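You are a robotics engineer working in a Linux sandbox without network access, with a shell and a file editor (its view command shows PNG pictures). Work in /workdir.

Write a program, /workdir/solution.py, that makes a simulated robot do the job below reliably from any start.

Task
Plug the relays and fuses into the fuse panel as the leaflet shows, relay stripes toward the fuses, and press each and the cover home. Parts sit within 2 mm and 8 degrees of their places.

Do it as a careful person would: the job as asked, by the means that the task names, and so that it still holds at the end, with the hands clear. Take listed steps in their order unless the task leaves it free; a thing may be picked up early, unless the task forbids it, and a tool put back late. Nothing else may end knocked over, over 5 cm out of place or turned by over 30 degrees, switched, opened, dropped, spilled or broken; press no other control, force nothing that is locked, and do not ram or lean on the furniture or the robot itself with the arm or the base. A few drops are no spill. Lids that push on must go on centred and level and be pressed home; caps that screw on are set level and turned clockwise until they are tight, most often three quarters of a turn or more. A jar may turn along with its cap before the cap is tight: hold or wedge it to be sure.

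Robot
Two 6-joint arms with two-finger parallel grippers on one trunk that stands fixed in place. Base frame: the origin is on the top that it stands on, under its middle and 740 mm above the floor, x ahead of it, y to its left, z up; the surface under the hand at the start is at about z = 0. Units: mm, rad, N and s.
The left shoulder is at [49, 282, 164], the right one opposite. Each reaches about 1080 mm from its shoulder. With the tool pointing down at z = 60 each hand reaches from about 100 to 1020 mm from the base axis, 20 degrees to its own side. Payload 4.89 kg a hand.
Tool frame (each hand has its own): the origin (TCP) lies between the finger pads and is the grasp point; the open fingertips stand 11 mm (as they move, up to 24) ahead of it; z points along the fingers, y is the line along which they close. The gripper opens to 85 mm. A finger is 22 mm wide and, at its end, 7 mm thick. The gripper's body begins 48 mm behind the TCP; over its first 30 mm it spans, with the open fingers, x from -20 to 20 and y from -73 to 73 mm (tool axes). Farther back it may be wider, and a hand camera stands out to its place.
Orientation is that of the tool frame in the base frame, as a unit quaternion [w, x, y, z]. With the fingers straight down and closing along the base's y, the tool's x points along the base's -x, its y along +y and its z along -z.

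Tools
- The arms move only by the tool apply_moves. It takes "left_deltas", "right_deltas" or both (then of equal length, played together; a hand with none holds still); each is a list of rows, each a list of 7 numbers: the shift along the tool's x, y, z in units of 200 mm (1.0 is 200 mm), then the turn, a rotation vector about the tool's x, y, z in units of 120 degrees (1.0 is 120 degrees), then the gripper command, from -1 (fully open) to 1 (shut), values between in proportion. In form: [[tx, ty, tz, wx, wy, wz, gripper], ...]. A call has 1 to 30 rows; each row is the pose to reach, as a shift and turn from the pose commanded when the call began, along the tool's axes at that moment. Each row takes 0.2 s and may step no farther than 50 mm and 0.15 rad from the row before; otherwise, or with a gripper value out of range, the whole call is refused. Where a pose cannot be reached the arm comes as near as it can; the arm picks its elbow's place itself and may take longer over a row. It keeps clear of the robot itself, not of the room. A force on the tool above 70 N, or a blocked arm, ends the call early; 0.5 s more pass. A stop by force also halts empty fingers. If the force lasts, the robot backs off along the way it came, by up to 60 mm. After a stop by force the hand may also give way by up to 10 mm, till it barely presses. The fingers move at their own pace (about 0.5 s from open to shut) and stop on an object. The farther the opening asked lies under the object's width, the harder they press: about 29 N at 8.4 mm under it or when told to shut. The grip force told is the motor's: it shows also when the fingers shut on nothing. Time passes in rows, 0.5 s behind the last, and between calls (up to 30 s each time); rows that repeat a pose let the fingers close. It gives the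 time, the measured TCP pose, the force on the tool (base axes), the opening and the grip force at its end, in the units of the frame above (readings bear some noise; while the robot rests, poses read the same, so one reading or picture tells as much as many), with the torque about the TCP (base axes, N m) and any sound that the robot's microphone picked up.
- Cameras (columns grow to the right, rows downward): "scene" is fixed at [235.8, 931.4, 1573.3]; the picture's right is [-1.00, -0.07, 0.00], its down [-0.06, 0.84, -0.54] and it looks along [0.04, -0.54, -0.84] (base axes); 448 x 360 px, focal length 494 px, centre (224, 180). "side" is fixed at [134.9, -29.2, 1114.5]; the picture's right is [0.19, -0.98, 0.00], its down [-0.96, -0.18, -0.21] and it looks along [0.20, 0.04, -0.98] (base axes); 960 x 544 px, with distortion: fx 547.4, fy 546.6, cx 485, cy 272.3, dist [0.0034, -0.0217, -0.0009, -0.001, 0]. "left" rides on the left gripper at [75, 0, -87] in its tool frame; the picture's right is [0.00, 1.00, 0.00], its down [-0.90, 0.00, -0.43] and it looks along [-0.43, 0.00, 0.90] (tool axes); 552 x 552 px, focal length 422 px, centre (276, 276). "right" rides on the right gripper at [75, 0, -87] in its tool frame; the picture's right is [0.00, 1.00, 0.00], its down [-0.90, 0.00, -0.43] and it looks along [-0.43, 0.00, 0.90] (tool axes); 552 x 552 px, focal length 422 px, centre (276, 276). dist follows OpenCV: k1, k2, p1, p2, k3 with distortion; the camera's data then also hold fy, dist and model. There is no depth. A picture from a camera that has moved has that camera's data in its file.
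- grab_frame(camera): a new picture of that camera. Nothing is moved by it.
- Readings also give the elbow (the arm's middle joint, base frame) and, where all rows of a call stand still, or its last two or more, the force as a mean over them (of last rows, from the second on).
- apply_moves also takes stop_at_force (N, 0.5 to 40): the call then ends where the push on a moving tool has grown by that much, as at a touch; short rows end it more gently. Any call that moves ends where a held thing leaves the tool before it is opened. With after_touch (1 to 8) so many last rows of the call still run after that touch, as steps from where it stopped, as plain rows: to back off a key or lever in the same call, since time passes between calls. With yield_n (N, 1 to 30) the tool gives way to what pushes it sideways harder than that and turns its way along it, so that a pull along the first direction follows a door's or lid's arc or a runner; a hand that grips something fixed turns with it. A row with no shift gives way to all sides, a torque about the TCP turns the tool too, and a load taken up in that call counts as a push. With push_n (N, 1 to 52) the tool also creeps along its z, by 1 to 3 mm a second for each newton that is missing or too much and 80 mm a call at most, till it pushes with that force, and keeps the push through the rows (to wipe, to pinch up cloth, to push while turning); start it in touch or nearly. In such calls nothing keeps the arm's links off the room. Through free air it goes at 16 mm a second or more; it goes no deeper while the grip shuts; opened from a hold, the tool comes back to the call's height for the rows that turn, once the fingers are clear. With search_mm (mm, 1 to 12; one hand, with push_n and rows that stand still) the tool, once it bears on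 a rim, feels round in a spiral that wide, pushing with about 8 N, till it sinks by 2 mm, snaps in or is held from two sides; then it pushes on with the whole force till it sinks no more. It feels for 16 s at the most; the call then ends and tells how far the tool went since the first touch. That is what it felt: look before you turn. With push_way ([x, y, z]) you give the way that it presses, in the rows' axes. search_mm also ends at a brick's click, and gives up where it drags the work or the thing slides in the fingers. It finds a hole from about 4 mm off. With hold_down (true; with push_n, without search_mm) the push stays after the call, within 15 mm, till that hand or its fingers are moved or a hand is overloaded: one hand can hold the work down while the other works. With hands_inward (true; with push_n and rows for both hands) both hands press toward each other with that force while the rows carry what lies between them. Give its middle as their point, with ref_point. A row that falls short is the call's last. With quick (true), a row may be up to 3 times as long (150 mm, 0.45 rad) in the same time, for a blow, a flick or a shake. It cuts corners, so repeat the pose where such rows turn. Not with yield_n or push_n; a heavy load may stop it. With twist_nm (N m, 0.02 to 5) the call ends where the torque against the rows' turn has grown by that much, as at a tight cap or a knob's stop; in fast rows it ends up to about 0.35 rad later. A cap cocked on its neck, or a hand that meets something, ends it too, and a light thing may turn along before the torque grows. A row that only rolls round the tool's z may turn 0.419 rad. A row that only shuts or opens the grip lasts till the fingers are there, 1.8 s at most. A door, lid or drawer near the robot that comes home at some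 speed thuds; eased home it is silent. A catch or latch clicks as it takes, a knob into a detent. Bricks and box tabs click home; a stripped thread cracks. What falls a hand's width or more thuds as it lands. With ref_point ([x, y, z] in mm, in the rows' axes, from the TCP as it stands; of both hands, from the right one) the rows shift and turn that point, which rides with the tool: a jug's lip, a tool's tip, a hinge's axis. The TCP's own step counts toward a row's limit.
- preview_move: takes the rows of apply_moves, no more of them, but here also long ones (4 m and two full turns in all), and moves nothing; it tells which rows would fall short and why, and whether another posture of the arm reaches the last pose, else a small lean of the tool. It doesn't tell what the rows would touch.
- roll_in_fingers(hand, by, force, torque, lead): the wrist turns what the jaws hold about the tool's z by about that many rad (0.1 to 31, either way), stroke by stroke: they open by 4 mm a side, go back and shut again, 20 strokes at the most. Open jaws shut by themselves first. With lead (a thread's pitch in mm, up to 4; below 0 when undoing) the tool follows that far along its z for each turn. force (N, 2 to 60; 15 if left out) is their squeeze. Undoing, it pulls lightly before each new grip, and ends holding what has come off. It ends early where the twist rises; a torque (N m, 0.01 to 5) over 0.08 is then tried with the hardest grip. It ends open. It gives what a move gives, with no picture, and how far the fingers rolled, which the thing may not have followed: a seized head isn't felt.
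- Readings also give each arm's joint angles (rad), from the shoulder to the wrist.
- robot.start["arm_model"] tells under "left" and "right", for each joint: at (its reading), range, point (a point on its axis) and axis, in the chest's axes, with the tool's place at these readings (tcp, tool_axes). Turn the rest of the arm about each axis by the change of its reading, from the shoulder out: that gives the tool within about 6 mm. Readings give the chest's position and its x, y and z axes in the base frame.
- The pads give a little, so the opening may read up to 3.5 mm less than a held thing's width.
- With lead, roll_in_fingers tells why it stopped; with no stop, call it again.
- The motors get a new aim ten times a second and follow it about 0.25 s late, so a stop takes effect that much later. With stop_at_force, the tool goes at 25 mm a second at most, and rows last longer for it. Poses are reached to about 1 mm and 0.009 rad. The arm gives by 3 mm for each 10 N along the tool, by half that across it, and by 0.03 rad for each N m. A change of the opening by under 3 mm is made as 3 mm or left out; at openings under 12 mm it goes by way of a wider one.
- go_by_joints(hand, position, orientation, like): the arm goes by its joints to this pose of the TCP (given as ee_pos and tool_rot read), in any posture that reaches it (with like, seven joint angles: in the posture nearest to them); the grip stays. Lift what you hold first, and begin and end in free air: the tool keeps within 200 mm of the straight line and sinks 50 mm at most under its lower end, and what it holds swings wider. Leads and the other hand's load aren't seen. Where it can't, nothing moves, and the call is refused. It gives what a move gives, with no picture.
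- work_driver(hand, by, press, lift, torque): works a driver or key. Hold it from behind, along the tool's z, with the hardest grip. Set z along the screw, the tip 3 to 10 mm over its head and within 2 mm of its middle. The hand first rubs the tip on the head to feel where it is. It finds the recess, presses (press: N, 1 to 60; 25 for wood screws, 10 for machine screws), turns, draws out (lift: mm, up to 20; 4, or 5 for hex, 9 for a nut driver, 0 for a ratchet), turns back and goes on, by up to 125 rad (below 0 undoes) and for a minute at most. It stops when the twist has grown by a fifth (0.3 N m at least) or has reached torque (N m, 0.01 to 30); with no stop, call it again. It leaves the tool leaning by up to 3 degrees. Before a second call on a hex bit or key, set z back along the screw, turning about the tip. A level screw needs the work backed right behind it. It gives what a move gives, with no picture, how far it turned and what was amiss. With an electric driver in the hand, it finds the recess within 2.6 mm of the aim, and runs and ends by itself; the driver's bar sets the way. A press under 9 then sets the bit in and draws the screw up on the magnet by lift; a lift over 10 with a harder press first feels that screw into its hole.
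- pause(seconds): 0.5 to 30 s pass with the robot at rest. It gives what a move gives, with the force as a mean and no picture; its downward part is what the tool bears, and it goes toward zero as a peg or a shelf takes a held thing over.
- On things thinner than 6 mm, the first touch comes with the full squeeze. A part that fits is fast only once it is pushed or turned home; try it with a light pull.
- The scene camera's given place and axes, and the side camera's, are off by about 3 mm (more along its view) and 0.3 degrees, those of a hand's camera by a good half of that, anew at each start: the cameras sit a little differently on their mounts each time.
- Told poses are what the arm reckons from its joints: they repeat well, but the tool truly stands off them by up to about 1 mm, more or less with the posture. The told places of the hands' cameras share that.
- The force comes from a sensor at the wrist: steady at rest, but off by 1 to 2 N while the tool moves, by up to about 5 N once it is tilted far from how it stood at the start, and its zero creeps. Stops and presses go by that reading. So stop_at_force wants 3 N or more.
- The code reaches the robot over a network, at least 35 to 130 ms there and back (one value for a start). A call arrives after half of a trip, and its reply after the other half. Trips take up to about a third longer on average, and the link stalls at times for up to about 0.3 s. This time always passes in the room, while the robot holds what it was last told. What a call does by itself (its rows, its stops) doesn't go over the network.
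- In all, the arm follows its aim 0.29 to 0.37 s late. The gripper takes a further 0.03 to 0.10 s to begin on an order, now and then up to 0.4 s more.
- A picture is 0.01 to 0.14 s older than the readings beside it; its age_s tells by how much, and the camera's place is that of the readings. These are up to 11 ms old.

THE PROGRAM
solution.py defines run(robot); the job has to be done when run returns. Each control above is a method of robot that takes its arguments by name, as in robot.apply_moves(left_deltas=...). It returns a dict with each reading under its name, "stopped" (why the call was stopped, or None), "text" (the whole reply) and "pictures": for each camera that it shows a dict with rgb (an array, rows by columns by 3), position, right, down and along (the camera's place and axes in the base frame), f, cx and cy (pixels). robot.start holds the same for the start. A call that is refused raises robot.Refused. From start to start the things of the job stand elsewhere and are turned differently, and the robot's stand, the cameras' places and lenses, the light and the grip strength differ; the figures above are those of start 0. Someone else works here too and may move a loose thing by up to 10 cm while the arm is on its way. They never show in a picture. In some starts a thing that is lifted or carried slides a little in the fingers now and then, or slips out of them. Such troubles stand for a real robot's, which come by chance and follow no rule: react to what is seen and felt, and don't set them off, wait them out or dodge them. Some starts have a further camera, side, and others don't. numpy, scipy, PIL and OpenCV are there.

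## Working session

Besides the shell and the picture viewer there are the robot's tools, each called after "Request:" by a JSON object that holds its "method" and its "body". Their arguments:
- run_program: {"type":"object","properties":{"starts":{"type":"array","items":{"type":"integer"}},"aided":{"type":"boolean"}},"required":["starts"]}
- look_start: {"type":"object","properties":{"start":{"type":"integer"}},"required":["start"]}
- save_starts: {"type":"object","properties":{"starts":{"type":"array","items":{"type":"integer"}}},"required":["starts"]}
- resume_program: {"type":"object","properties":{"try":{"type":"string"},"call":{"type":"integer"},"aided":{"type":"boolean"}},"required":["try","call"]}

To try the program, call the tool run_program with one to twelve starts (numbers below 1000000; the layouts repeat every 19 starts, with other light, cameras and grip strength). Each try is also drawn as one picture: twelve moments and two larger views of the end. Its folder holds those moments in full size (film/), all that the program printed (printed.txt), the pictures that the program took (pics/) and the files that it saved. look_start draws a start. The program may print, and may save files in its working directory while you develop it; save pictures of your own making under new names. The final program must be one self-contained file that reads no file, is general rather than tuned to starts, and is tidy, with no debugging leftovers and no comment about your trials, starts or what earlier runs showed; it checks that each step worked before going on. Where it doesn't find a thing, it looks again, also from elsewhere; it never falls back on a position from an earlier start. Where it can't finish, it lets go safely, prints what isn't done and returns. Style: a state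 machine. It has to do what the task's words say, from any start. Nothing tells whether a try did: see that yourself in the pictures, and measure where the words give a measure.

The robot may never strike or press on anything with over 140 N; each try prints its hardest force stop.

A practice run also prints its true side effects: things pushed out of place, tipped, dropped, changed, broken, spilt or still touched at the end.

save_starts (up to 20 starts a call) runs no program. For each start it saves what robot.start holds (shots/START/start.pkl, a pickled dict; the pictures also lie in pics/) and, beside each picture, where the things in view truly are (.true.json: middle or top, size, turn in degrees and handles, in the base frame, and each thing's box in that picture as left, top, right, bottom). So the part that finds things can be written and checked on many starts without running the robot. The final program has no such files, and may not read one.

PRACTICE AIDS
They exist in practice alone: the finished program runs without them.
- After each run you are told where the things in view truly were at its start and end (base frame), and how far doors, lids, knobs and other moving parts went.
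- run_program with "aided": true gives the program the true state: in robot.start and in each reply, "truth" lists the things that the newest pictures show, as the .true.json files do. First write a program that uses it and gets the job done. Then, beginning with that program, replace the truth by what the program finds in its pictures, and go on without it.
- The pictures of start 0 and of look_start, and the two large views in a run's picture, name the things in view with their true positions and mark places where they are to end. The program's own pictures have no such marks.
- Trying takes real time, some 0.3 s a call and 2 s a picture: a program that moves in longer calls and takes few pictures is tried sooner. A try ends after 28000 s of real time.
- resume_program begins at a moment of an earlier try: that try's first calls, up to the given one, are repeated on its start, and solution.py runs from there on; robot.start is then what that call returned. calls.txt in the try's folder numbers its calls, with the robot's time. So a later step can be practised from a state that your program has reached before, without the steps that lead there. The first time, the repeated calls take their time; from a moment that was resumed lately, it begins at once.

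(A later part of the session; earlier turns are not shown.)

View /workdir/work/side_0.png

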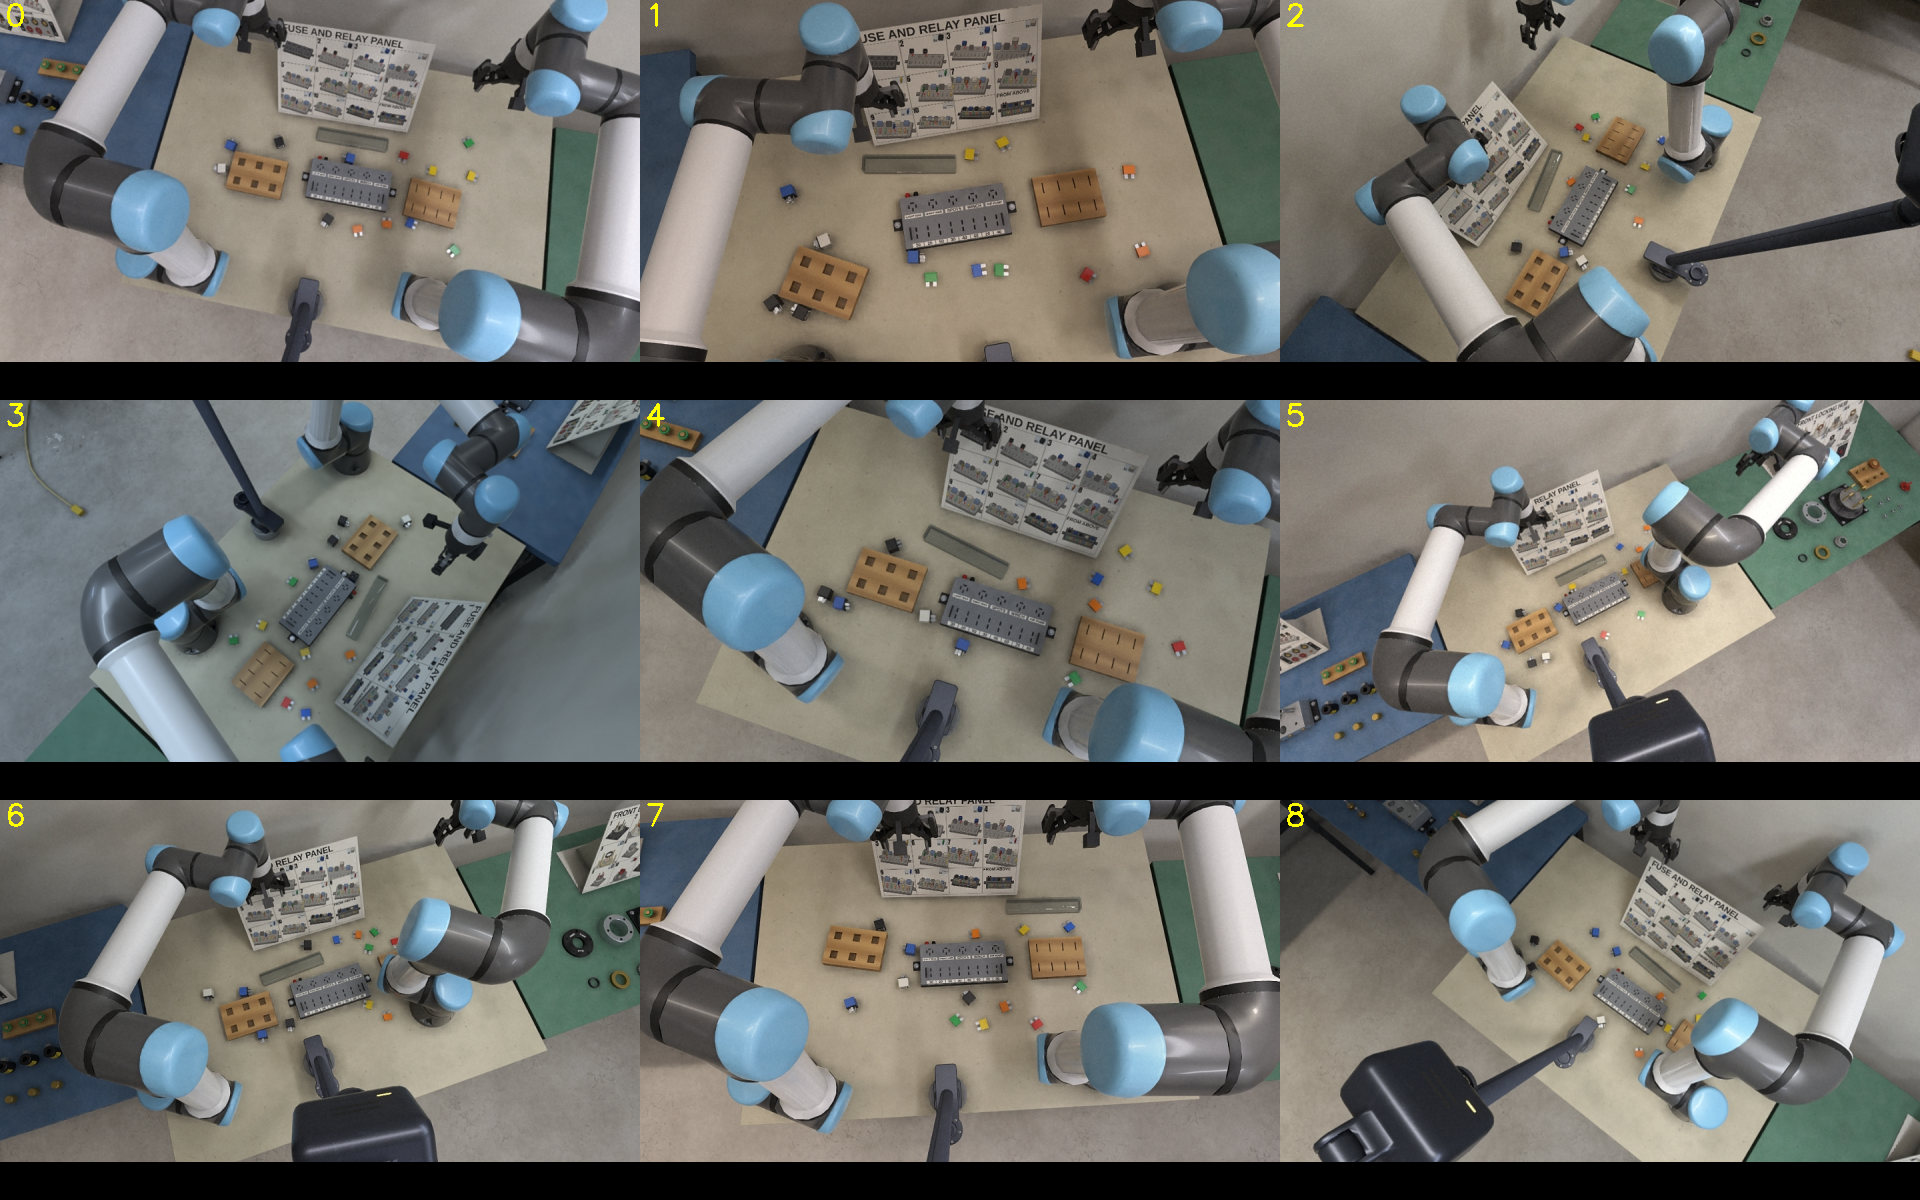

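View /workdir/work/side_9.png

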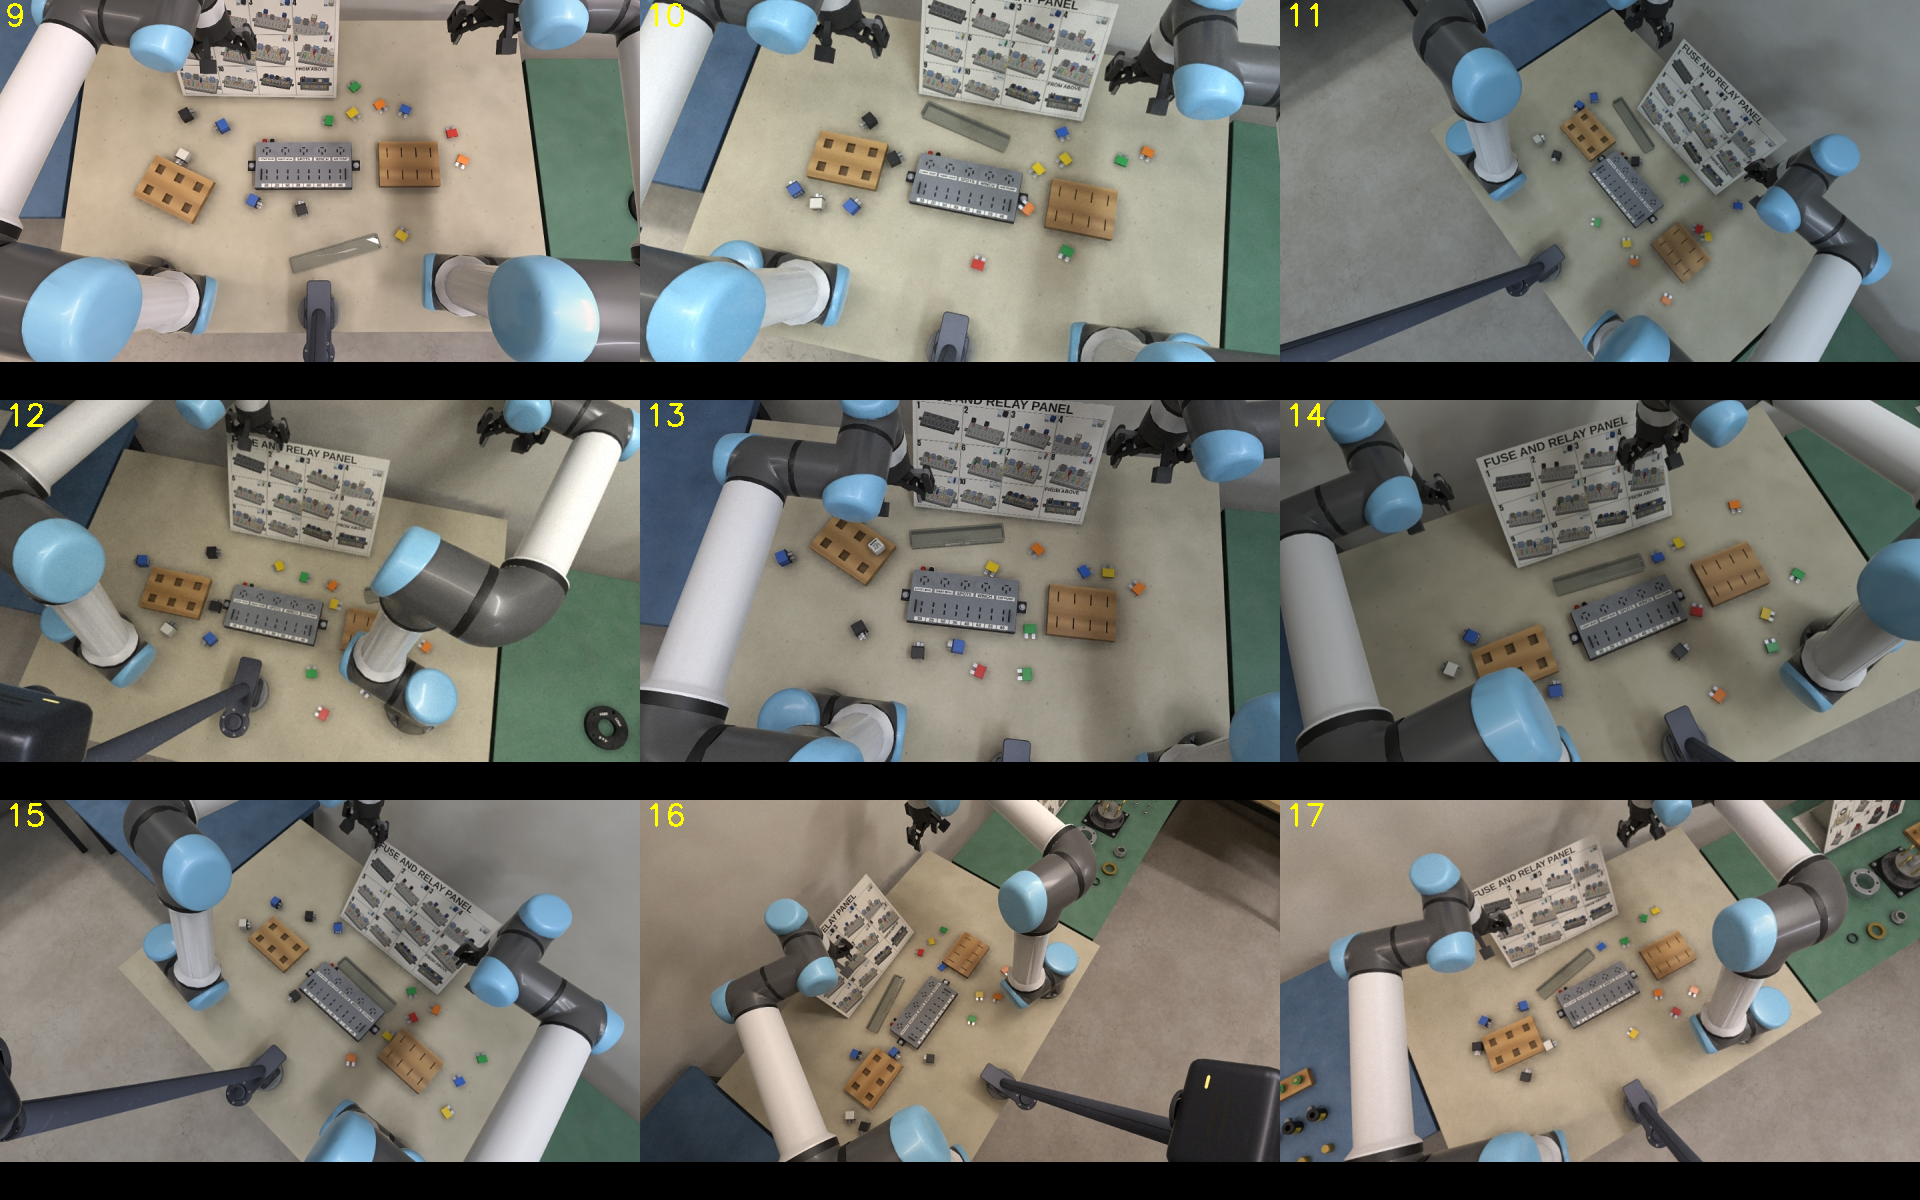

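```bash
cd /workdir; python3 -c "
import json,glob,pickle
for s in range(8,19):
    T={}
    for f in sorted(glob.glob(f'shots/{s}/pics/*.true.json')):
        for t in json.load(open(f))['things']:
            T[(t['name'],tuple(t['centre']))]=t
    d=pickle.load(open(f'shots/{s}/start.pkl','rb'))
    print('== start',s,d['left_ee_pos'],d['right_ee_pos'],{c:(p['rgb'].shape[:2],p['f']) for c,p in d['pictures'].items()})
    for k,t in sorted(T.items()):
        print('  ',t['name'],[int(c) for c in t['centre']],int(t['yaw']),t['tilt'],t['foot_top_z'] if t['foot_top_z'][0]>1 or t['tilt'] not in (0,88,90) else '',{a:b for a,b in t.items() if a not in ('name','centre','size','yaw','tilt','foot_top_z','box')} or '',end=';')
    print()
for s in range(19):
    d=pickle.load(open(f'shots/{s}/start.pkl','rb'))
    print(s,d['arm_model']['left']['point'][0],d['arm_model']['right']['point'][0],d['left_joint angles'],d['right_joint angles'], d['pictures']['scene']['position'], d['pictures']['side']['position'])
"
```

```text
== start 8 [545.9, 132.2, 350.9] [653.4, -281.9, 272.3] {'scene': ((360, 448), 494.5), 'right': ((552, 552), 422.3), 'left': ((552, 552), 422.3), 'side': ((544, 960), 467.4)}
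   black relay [104, 314, 14] -117 90  ;   black relay [186, 370, 14] 26 90  ;   blue fuse [234, -513, 4] -34 88  ;   blue relay [337, 95, 14] -36 90  ;   blue relay [353, 208, 14] -60 90  ;   fuse cover [370, -63, 14] 84 0  ;   green fuse [378, -366, 4] -122 88  ;   green fuse [395, -258, 4] 79 88  ;   leaflet [539, -60, 133] -90 0  ;   orange fuse [86, -193, 4] 38 88  ;   orange fuse [299, -145, 4] -102 88  ;   red fuse [65, -297, 4] -57 88  ;   white relay [91, -22, 14] 46 90  ;   yellow fuse [218, -234, 4] -85 88  ;   yellow fuse [316, -304, 4] -59 88  ;
== start 9 [526.8, 193.8, 287.5] [529.2, -312.6, 347.3] {'scene': ((360, 448), 456.2), 'right': ((552, 552), 422.3), 'left': ((552, 552), 422.3), 'side': ((544, 960), 619.7)}
   black relay [254, 46, 14] -164 90  ;   black relay [512, 354, 14] 120 90  ;   blue fuse [523, -233, 4] 154 88  ;   blue relay [270, 163, 14] 65 90  ;   blue relay [475, 262, 14] -60 90  ;   fuse block [370, -235, 11] -90 0  ;   fuse cover [139, -40, 14] 106 0  ;   green fuse [497, -21, 4] 83 88  ;   green fuse [600, -95, 4] 42 88  ;   leaflet [663, 161, 133] -91 0  ;   orange fuse [378, -378, 4] 151 88  ;   orange fuse [538, -169, 4] -150 88  ;   red fuse [464, -357, 4] 10 88  ;   white relay [390, 359, 14] -27 90  ;   yellow fuse [188, -211, 4] -34 88  ;   yellow fuse [514, -94, 4] -140 88  ;
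== start 10 [486.3, 279.6, 350.5] [503.6, -248.1, 344.6] {'scene': ((360, 448), 462.0), 'right': ((552, 552), 422.3), 'left': ((552, 552), 422.3), 'side': ((544, 960), 734.1)}
   black relay [406, 224, 14] 131 90  ;   black relay [486, 313, 14] -37 90  ;   blue fuse [555, -167, 4] -147 88  ;   blue relay [271, 291, 14] 151 90  ;   blue relay [283, 439, 14] -133 90  ;   fuse block [370, -235, 11] -90 0  ;   fuse cover [522, 74, 14] 76 0  ;   green fuse [260, -215, 4] 163 88  ;   green fuse [518, -318, 4] -13 88  ;   orange fuse [349, -108, 8] -117 104 [0.0, 17.0] ;   orange fuse [544, -376, 4] 162 88  ;   red fuse [199, -23, 4] -7 88  ;   relay block [377, 335, 11] -90 0  ;   white relay [262, 376, 14] -168 90  ;   yellow fuse [447, -118, 4] 141 88  ;   yellow fuse [486, -178, 4] 137 88  ;
== start 11 [661.2, 315.9, 281.1] [581.1, -224.5, 269.0] {'scene': ((360, 448), 431.1), 'right': ((552, 552), 422.3), 'left': ((552, 552), 422.3), 'side': ((544, 960), 484.9)}
   black relay [248, 279, 14] 33 90  ;   black relay [457, 90, 14] 140 90  ;   blue fuse [630, -240, 4] 43 88  ;   blue relay [426, 383, 14] 17 90  ;   blue relay [497, 382, 14] -120 90  ;   fuse block [370, -235, 11] -90 0  ;   fuse cover [537, 206, 14] 82 0  ;   green fuse [215, 14, 4] 131 88  ;   green fuse [542, -60, 4] -176 88  ;   leaflet [689, 40, 133] -90 0  ;   orange fuse [236, -162, 4] 44 88  ;   orange fuse [239, -317, 4] 25 88  ;   red fuse [465, -214, 4] 119 88  ;   white relay [242, 370, 14] 174 90  ;   yellow fuse [253, -102, 4] 56 88  ;   yellow fuse [470, -253, 4] 144 88  ;
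== start 12 [555.2, 80.2, 296.8] [635.6, -481.9, 345.5] {'scene': ((360, 448), 494.5), 'right': ((552, 552), 422.3), 'left': ((552, 552), 422.3), 'side': ((544, 960), 658.2)}
   black relay [209, 154, 14] -179 90  ;   black relay [361, 207, 14] 104 90  ;   blue fuse [70, -297, 4] 150 88  ;   blue relay [109, 143, 14] -34 90  ;   blue relay [291, 403, 14] -76 90  ;   fuse cover [366, -350, 14] 112 0  ;   green fuse [87, -144, 4] 13 88  ;   green fuse [345, -69, 4] -92 88  ;   leaflet [542, -26, 133] -90 0  ;   orange fuse [220, -428, 4] 61 88  ;   orange fuse [339, -144, 4] 68 88  ;   red fuse [-11, -193, 4] 72 88  ;   white relay [121, 258, 14] 159 90  ;   yellow fuse [283, -169, 4] -94 88  ;   yellow fuse [361, 18, 4] 125 88  ;
== start 13 [486.4, 280.0, 296.3] [583.2, -164.9, 321.1] {'scene': ((360, 448), 426.8), 'right': ((552, 552), 422.3), 'left': ((552, 552), 422.3), 'side': ((544, 960), 734.1)}
   black relay [241, 229, 14] -177 90  ;   black relay [271, 366, 14] 36 90  ;   blue fuse [477, -144, 4] -55 88  ;   blue relay [259, 146, 14] -94 90  ;   blue relay [428, 575, 14] 121 90  ;   fuse cover [528, 174, 14] -79 0  ;   green fuse [215, -15, 4] 98 88  ;   green fuse [314, -20, 4] -175 88  ;   leaflet [695, 80, 133] -91 0  ;   orange fuse [449, -264, 4] 51 88  ;   orange fuse [515, -21, 4] 138 88  ;   red fuse [212, 90, 4] 72 88  ;   relay block [473, 421, 11] -118 0  ;   white relay [471, 358, 29] 141 0 [10.0, 48.0] ;   yellow fuse [456, 83, 4] 160 88  ;   yellow fuse [483, -196, 4] 2 88  ;
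== start 14 [588.3, 323.1, 288.5] [541.6, -146.8, 273.1] {'scene': ((360, 448), 384.4), 'right': ((552, 552), 422.3), 'left': ((552, 552), 422.3), 'side': ((544, 960), 734.1)}
   black relay [193, -87, 14] 108 90  ;   black relay [255, 393, 14] 4 90  ;   blue fuse [437, -142, 4] 1 88  ;   blue relay [225, 212, 14] 166 90  ;   blue relay [417, 353, 14] -138 90  ;   fuse block [320, -285, 11] -90 0  ;   fuse cover [443, 14, 14] 85 0  ;   green fuse [122, -291, 4] -10 88  ;   green fuse [251, -438, 4] 122 88  ;   leaflet [630, -21, 133] -92 0  ;   orange fuse [72, -120, 4] 28 88  ;   orange fuse [484, -391, 4] 167 88  ;   red fuse [270, -170, 4] -34 88  ;   white relay [361, 418, 14] -132 90  ;   yellow fuse [191, -320, 4] -134 88  ;   yellow fuse [447, -202, 4] 92 88  ;
== start 15 [662.1, 234.5, 265.8] [501.1, -252.5, 308.4] {'scene': ((360, 448), 410.5), 'right': ((552, 552), 422.3), 'left': ((552, 552), 422.3), 'side': ((544, 960), 540.5)}
   black relay [222, 107, 14] -7 90  ;   black relay [468, 268, 14] 127 90  ;   blue fuse [374, -425, 4] 67 88  ;   blue relay [426, 389, 14] 99 90  ;   blue relay [502, 174, 14] -135 90  ;   fuse block [320, -285, 11] -90 0  ;   fuse cover [410, -32, 14] 87 0  ;   green fuse [475, -436, 4] 52 88  ;   green fuse [493, -156, 4] -125 88  ;   leaflet [639, -10, 133] -90 0  ;   orange fuse [200, -155, 4] -143 88  ;   orange fuse [498, -241, 4] 105 88  ;   red fuse [426, -207, 4] 153 88  ;   white relay [294, 408, 14] 132 90  ;   yellow fuse [281, -455, 4] -16 88  ;   yellow fuse [336, -188, 4] 5 88  ;
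== start 16 [560.2, 28.1, 327.6] [639.6, -493.2, 317.1] {'scene': ((360, 448), 419.0), 'right': ((552, 552), 422.3), 'left': ((552, 552), 422.3), 'side': ((544, 960), 486.1)}
   black relay [252, 68, 14] -150 90  ;   black relay [293, 366, 14] -70 90  ;   blue fuse [423, -242, 4] -11 88  ;   blue relay [359, 120, 14] -7 90  ;   blue relay [467, 199, 14] 14 90  ;   fuse cover [502, -4, 14] -79 0  ;   green fuse [206, -131, 4] 113 88  ;   green fuse [508, -372, 4] 99 88  ;   leaflet [688, -89, 133] -88 0  ;   orange fuse [175, -255, 4] 107 88  ;   orange fuse [205, -367, 4] 167 88  ;   red fuse [530, -242, 4] 24 88  ;   relay block [370, 225, 11] -90 0  ;   white relay [351, 366, 14] -54 90  ;   yellow fuse [234, -224, 4] 125 88  ;   yellow fuse [521, -303, 4] 52 88  ;
== start 17 [540.5, 151.0, 334.4] [670.9, -375.9, 257.7] {'scene': ((360, 448), 494.5), 'right': ((552, 552), 422.3), 'left': ((552, 552), 422.3), 'side': ((544, 960), 521.7)}
   black relay [248, 260, 14] 140 90  ;   black relay [397, 357, 14] -23 90  ;   blue fuse [518, -153, 4] 10 88  ;   blue relay [451, 177, 14] -100 90  ;   blue relay [461, 299, 14] 37 90  ;   fuse cover [482, -1, 14] 103 0  ;   green fuse [486, -233, 4] 171 88  ;   green fuse [537, -336, 4] 48 88  ;   leaflet [689, -60, 133] -90 0  ;   orange fuse [219, -342, 4] 126 88  ;   orange fuse [269, -234, 4] 159 88  ;   red fuse [189, -250, 4] 118 88  ;   relay block [355, 253, 11] -94 0  ;   white relay [295, 152, 14] 89 90  ;   yellow fuse [201, -93, 4] 25 88  ;   yellow fuse [543, -390, 4] -2 88  ;
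== start 18 [610.9, 268.7, 350.9] [495.4, -263.0, 354.3] {'scene': ((360, 448), 375.4), 'right': ((552, 552), 422.3), 'left': ((552, 552), 422.3), 'side': ((544, 960), 473.7)}
   black relay [381, 192, 20] 62 113 [0.0, 41.0] ;   black relay [465, 361, 14] -99 90  ;   blue fuse [523, -327, 4] 160 88  ;   blue relay [253, 129, 14] 113 90  ;   blue relay [272, 184, 14] 12 90  ;   fuse block [370, -235, 11] -90 0  ;   fuse cover [498, 107, 14] -106 0  ;   green fuse [217, -232, 4] 5 88  ;   green fuse [220, 26, 4] -164 88  ;   leaflet [669, -17, 133] -90 0  ;   orange fuse [226, -49, 4] 15 88  ;   orange fuse [454, -362, 4] 119 88  ;   red fuse [312, -345, 4] 41 88  ;   white relay [280, 278, 14] -75 90  ;   yellow fuse [222, -348, 4] 46 88  ;   yellow fuse [507, -266, 4] 4 88  ;
0 [60.0, 420.0, 0.0] [60.0, -420.0, 0.0] [0.08, 0.258, 0.0, 1.471, 1.728, 1.573, 0.08] [-0.122, 0.044, 0.0, 1.55, 1.593, 1.571, -0.124] [ 235.8  931.4 1573.3] [ 134.9  -29.2 1114.5]
1 [60.0, 420.0, 0.0] [60.0, -420.0, 0.0] [0.22, 0.063, 0.0, 1.658, 1.719, 1.571, 0.22] [-0.049, 0.087, 0.0, 1.545, 1.63, 1.571, -0.051] [100.7 829.3 703.8] [ 134.7   58.5 1135.4]
2 [60.0, 420.0, 0.0] [60.0, -420.0, 0.0] [0.391, 0.243, 0.0, 1.417, 1.656, 1.571, 0.391] [-0.222, 0.232, 0.0, 1.517, 1.749, 1.569, -0.22] [ 684.4 -464.7  993.7] [  78.2  264.4 1137. ]
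3 [60.0, 420.0, 0.0] [60.0, -420.0, 0.0] [0.297, 0.143, 0.0, 1.578, 1.719, 1.571, 0.295] [-0.255, 0.234, 0.0, 1.482, 1.717, 1.571, -0.257] [ -37.3    5.8 1106.5] [ 506.8 -332.4 1106.5]
4 [60.0, 420.0, 0.0] [60.0, -420.0, 0.0] [0.323, 0.175, 0.0, 1.557, 1.731, 1.571, 0.325] [-0.106, -0.038, 0.0, 1.695, 1.656, 1.571, -0.106] [ 121.2 -857.3  780.8] [  32.   -53.7 1152.2]
5 [60.0, 420.0, 0.0] [60.0, -420.0, 0.0] [0.564, 0.215, 0.0, 1.543, 1.758, 1.571, 0.565] [-1.264, -0.164, 0.0, 1.803, 1.635, 1.571, -1.264] [ 544.9 -701.8 1022.7] [ -46.3   -2.5 1170.4]
6 [60.0, 420.0, 0.0] [60.0, -420.0, 0.0] [0.56, 0.206, 0.0, 1.536, 1.742, 1.571, 0.56] [-0.672, -0.134, 0.0, 1.854, 1.721, 1.573, -0.674] [ -610.6 -1118.5  1436.9] [ -76.5    5.3 1160.3]
7 [60.0, 420.0, 0.0] [60.0, -420.0, 0.0] [0.408, 0.26, 0.0, 1.346, 1.604, 1.571, 0.41] [-0.054, -0.059, 0.0, 1.62, 1.559, 1.571, -0.054] [ 104.8 -818.3  734.4] [-2.000e-01 -4.280e+01  1.086e+03]
8 [60.0, 420.0, 0.0] [60.0, -420.0, 0.0] [0.295, 0.133, 0.0, 1.417, 1.552, 1.571, 0.297] [0.007, 0.255, 0.0, 1.473, 1.728, 1.571, 0.007] [ 327.1  705.9 1274.4] [  -8.   -99.6 1143.6]
9 [60.0, 420.0, 0.0] [60.0, -420.0, 0.0] [0.19, 0.031, 0.0, 1.689, 1.721, 1.571, 0.19] [-0.058, -0.072, 0.0, 1.639, 1.567, 1.571, -0.059] [126.4 731.7 668.2] [  75.8   -8.1 1057.6]
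10 [60.0, 420.0, 0.0] [60.0, -420.0, 0.0] [0.016, -0.15, 0.0, 1.7, 1.55, 1.571, 0.014] [0.086, -0.084, 0.0, 1.656, 1.574, 1.571, 0.086] [749.5 457.1 950.5] [  27.8  -21.9 1127.4]
11 [60.0, 420.0, 0.0] [60.0, -420.0, 0.0] [-0.051, 0.255, 0.0, 1.45, 1.705, 1.571, -0.051] [0.117, 0.131, 0.0, 1.632, 1.763, 1.573, 0.115] [ 328.4 -770.7  648.8] [ 138.9 -121.2 1082.5]
12 [60.0, 420.0, 0.0] [60.0, -420.0, 0.0] [0.377, 0.227, 0.0, 1.443, 1.67, 1.571, 0.377] [-0.34, 0.168, 0.0, 1.391, 1.56, 1.571, -0.34] [ 473.3 1167.9  908.8] [ -82.9 -212.  1180.3]
13 [60.0, 420.0, 0.0] [60.0, -420.0, 0.0] [0.014, -0.145, 0.0, 1.833, 1.689, 1.571, 0.016] [0.222, 0.178, 0.0, 1.442, 1.618, 1.571, 0.222] [ 52.6 962.  647.6] [  77.2  106.  1118.5]
14 [60.0, 420.0, 0.0] [60.0, -420.0, 0.0] [-0.072, 0.077, 0.0, 1.641, 1.717, 1.571, -0.072] [0.272, 0.122, 0.0, 1.63, 1.752, 1.571, 0.272] [ 276.9 -863.7  659.1] [  24.   181.3 1129.7]
15 [60.0, 420.0, 0.0] [60.0, -420.0, 0.0] [0.084, 0.305, 0.0, 1.422, 1.731, 1.571, 0.084] [0.075, -0.089, 0.0, 1.754, 1.665, 1.571, 0.075] [ -84.7 -760.1  676.5] [  35.4 -195.3 1100.2]
16 [60.0, 420.0, 0.0] [60.0, -420.0, 0.0] [0.452, 0.309, 0.0, 1.26, 1.569, 1.571, 0.452] [-0.358, 0.183, 0.0, 1.445, 1.628, 1.571, -0.358] [825.1 535.  837.4] [  77.8  110.1 1169.8]
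17 [60.0, 420.0, 0.0] [60.0, -420.0, 0.0] [0.265, 0.099, 0.0, 1.497, 1.599, 1.571, 0.265] [-0.148, 0.269, 0.0, 1.494, 1.763, 1.573, -0.148] [ 71.8 751.8 726.4] [  94.    70.2 1124.4]
18 [60.0, 420.0, 0.0] [60.0, -420.0, 0.0] [0.031, 0.15, 0.0, 1.398, 1.546, 1.571, 0.031] [0.052, -0.115, 0.0, 1.66, 1.545, 1.571, 0.052] [  25.6 -511.4  916. ] [ 375.7   54.  1109. ]
```

Request:
{"method": "look_start", "body": {"start": 13}}

```text
time: 0.0
left_ee_pos: [486.4, 280.0, 296.3]
left_tool_rot: [0.001, -0.001, 1.0, 0.0]
left_force: [0.0, 0.0, 0.0]
left_ft_torque: [0.0, 0.0, 0.0]
left_finger_gap: 85.2
left_grasp_force: 0.1
left_joint angles: [0.014, -0.145, 0.0, 1.833, 1.689, 1.571, 0.016]
left_elbow: [-1.0, 414.0, 585.0]
right_ee_pos: [583.2, -164.9, 321.1]
right_tool_rot: [0.0, 0.0, 1.0, 0.0]
right_force: [0.0, 0.0, 0.0]
right_ft_torque: [0.0, 0.0, 0.0]
right_finger_gap: 85.2
right_grasp_force: 0.1
right_joint angles: [0.222, 0.178, 0.0, 1.442, 1.618, 1.571, 0.222]
right_elbow: [132.0, -396.9, 582.0]
chest position: [-0.1, 0.1, 164.0]
chest axes: [[1.0, 0.0, 0.0], [0.0, 1.0, 0.0], [0.0, 0.0, 1.0]]
pictures: runs/002_start13/pics/000_scene.png, runs/002_start13/pics/000_right.png, runs/002_start13/pics/000_left.png, runs/002_start13/pics/000_side.png
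```

View /workdir/runs/002_start13/pics/000_side.png

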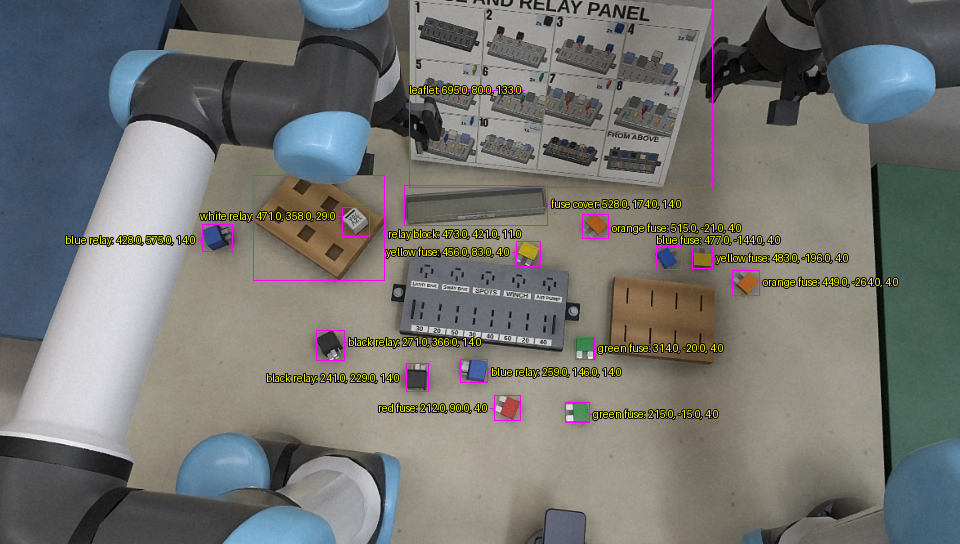

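```bash
cd /workdir; python3 -c "
import pickle,cv2,numpy as np
for cam in ('left','right','scene'):
  ims=[]
  for s in range(19):
    d=pickle.load(open(f'shots/{s}/start.pkl','rb'))
    im=d['pictures'][cam]['rgb'].copy()
    im=cv2.resize(im,(384,int(384*im.shape[0]/im.shape[1])),interpolation=cv2.INTER_AREA)
    cv2.putText(im,str(s),(5,25),0,1,(255,255,0),2)
    ims.append(im)
  ims.append(np.zeros_like(im))
  cv2.imwrite(f'work/all_{cam}.png',np.vstack([np.hstack(ims[i:i+5]) for i in (0,5,10,15)])[...,::-1])
"
```

```text
(no output)
```

View /workdir/work/all_scene.png

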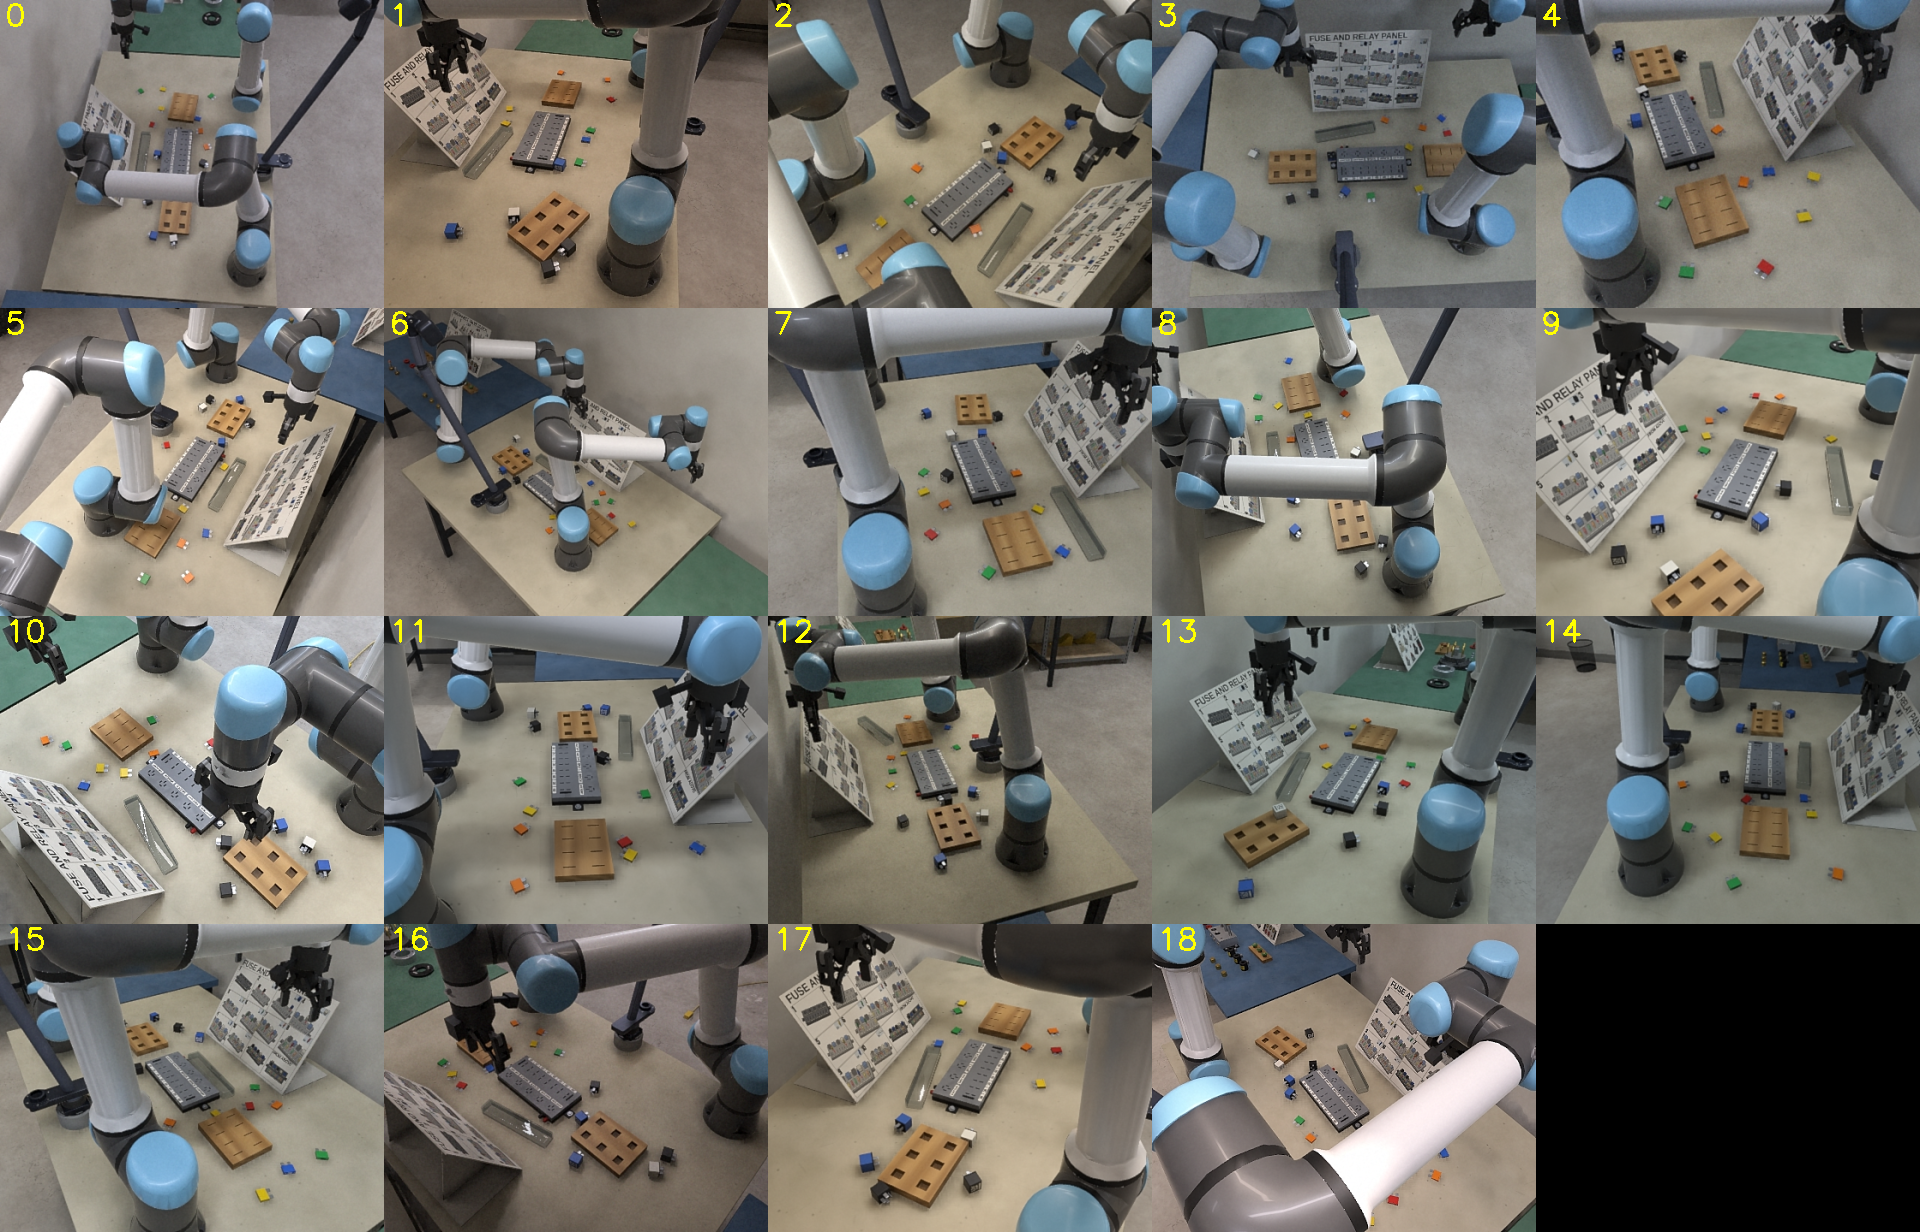

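View /workdir/work/all_left.png

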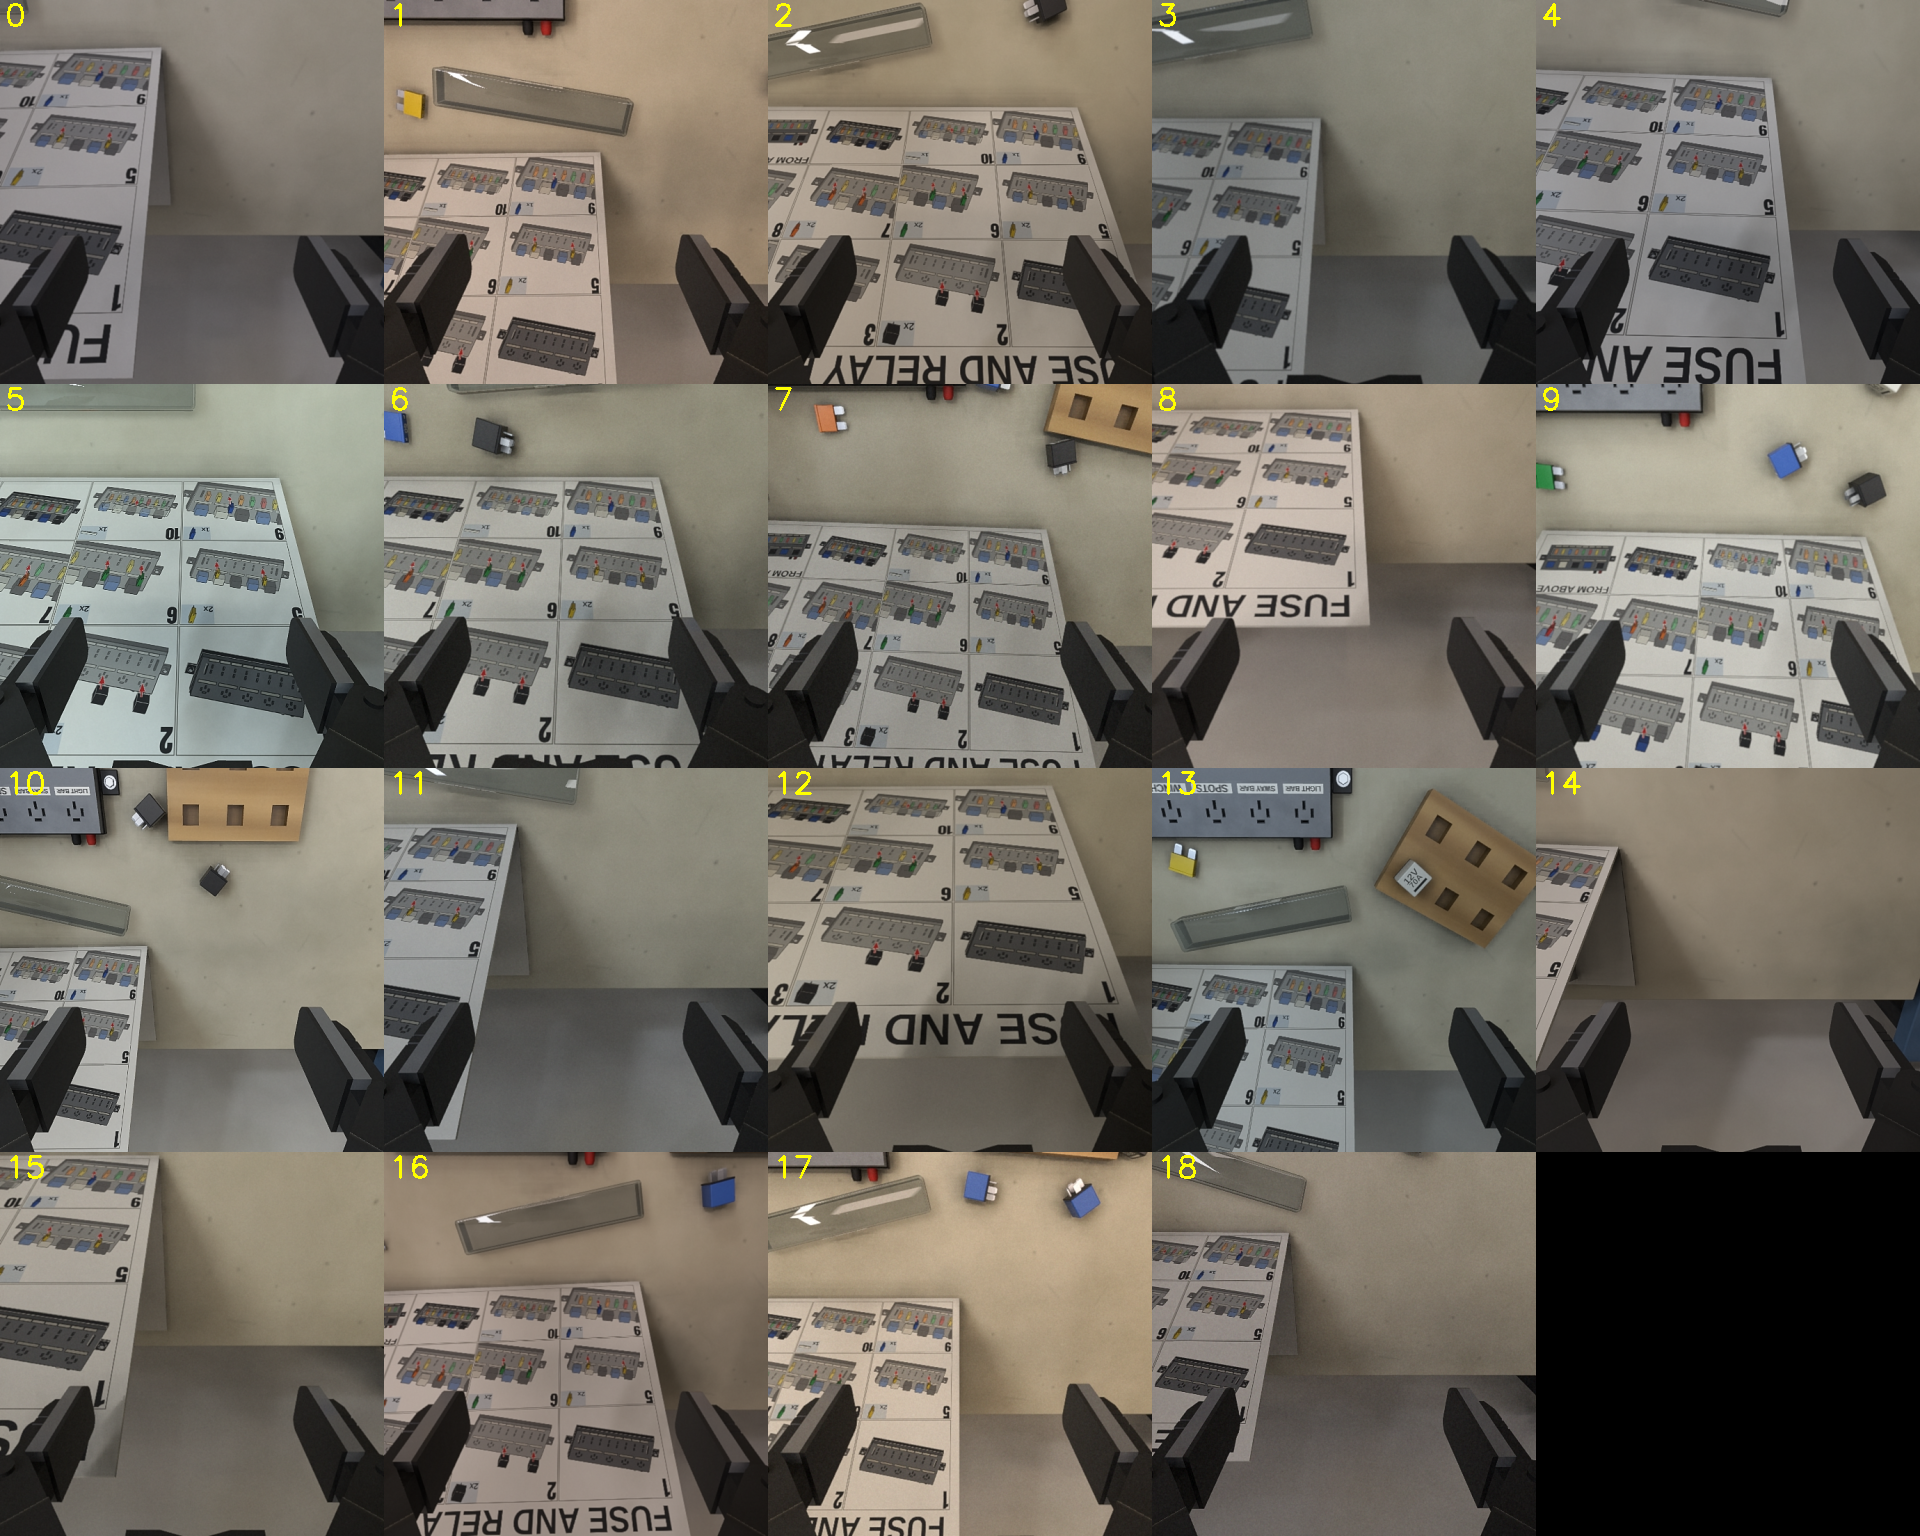

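```bash
mkdir -p /workdir/dev && cd /workdir/dev && cat > base0.py <<'EOF'
import math, time, pickle
import numpy as np, cv2
from scipy.spatial.transform import Rotation as Rot

def unit(v):
    v=np.asarray(v,float); return v/np.linalg.norm(v)
def quat_R(q): return Rot.from_quat([q[1],q[2],q[3],q[0]]).as_matrix()
def rv(v): return Rot.from_rotvec(np.asarray(v,float)).as_matrix()
def Rz(a): return rv([0,0,a])
def Ry(a): return rv([0,a,0])
def Rx(a): return rv([a,0,0])
DOWN=np.diag([-1.,1.,-1.])
CAMP=np.array([75.,0,-87.])
CA=math.radians(25.5)
CAMR=np.array([[0,1,0],[-math.cos(CA),0,-math.sin(CA)],[-math.sin(CA),0,math.cos(CA)]]).T
class Bot:
    def __init__(s,robot):
        s.r=robot; s.last=robot.start; s.grip={'left':-1.,'right':-1.}; s.log=[]
    def pose(s,h): return np.array(s.last[h+'_ee_pos'],float),quat_R(s.last[h+'_tool_rot'])
    def move(s,h,p,R,grip=None,step=45.,rstep=0.14,hold=1,**kw):
        if grip is not None: s.grip[h]=grip
        p0,R0=s.pose(h)
        d=R0.T@(np.asarray(p,float)-p0); w=Rot.from_matrix(R0.T@R).as_rotvec()
        n=max(1,int(math.ceil(max(np.linalg.norm(d)/step,np.linalg.norm(w)/rstep))))
        n=min(n,30-hold)
        rows=[list(d*(i/n)/200)+list(w*(i/n)/math.radians(120))+[s.grip[h]] for i in range(1,n+1)]
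        rows+=[rows[-1]]*hold
        t=time.time()
        s.last=s.r.apply_moves(**{h+'_deltas':[[float(x) for x in r] for r in rows]},**kw)
        p1,R1=s.pose(h)
        print(h,'move',np.round(p,1),'err',np.round(p1-p,2),np.round(Rot.from_matrix(R1@R.T).as_rotvec(),4),'F',s.last[h+'_force'],'gap',s.last[h+'_finger_gap'],s.last['stopped'],'t',s.last['time'],'real %.2f'%(time.time()-t),list(s.last.get('pictures',{}).keys()))
        return s.last
    def snap(s,h,tag=''):
        t=time.time()
        r=s.r.grab_frame(camera=h)
        p=r['pictures'][h]
        s.log.append(dict(tag=tag,cam=h,pic={k:p[k] for k in p},read={k:v for k,v in r.items() if k!='pictures'},last={k:v for k,v in s.last.items() if k!='pictures'}))
        print('snap',tag,'%.2f'%(time.time()-t))
        return p
    def look(s,h,target,dist,yaw=0.,tilt=0.):
        # camera looks at target; tilt = angle of the optical axis from straight down, toward yaw
        R=Rz(yaw)@Ry(CA-tilt)@DOWN
        c=np.asarray(target,float)-dist*(R@CAMR[:,2])
        return s.move(h,c-R@CAMP,R)
    def save(s,name='log.pkl'):
        pickle.dump(s.log,open(name,'wb'))
EOF
cat > e1.py <<'EOF'
def run(robot):
    b=Bot(robot)
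    print([m for m in dir(robot) if not m.startswith('__')])
    r=math.radians
    b.move('left',[500,200,330],DOWN)
    print(b.last['text'])
    b.look('left',[680,100,150],290,0,r(45)); b.snap('left','leaf1')
    print(b.log[-1]['read'])
    b.look('left',[680,-100,150],290,0,r(45)); b.snap('left','leaf2')
    b.look('left',[640,-120,60],200,0,r(45)); b.snap('left','leaf3')
    b.look('left',[640,100,60],200,0,r(45)); b.snap('left','leaf4')
    b.look('left',[350,-30,25],300,0,0); b.snap('left','panel')
    b.look('left',[350,30,25],190,0,0); b.snap('left','panel2')
    b.look('left',[350,-100,25],190,0,0); b.snap('left','panel3')
    b.look('left',[350,-30,25],250,0,r(50)); b.snap('left','panel4')
    b.look('left',[465,181,14],220,0,r(30)); b.snap('left','relay')
    b.look('left',[427,326,14],190,0,r(50)); b.snap('left','relay')
    b.look('left',[344,224,20],220,0,0); b.snap('left','block')
    b.look('left',[514,-44,14],240,0,r(30)); b.snap('left','cover')
    b.save()
EOF
cat base0.py e1.py > ../solution.py
```

```text
(no output)
```

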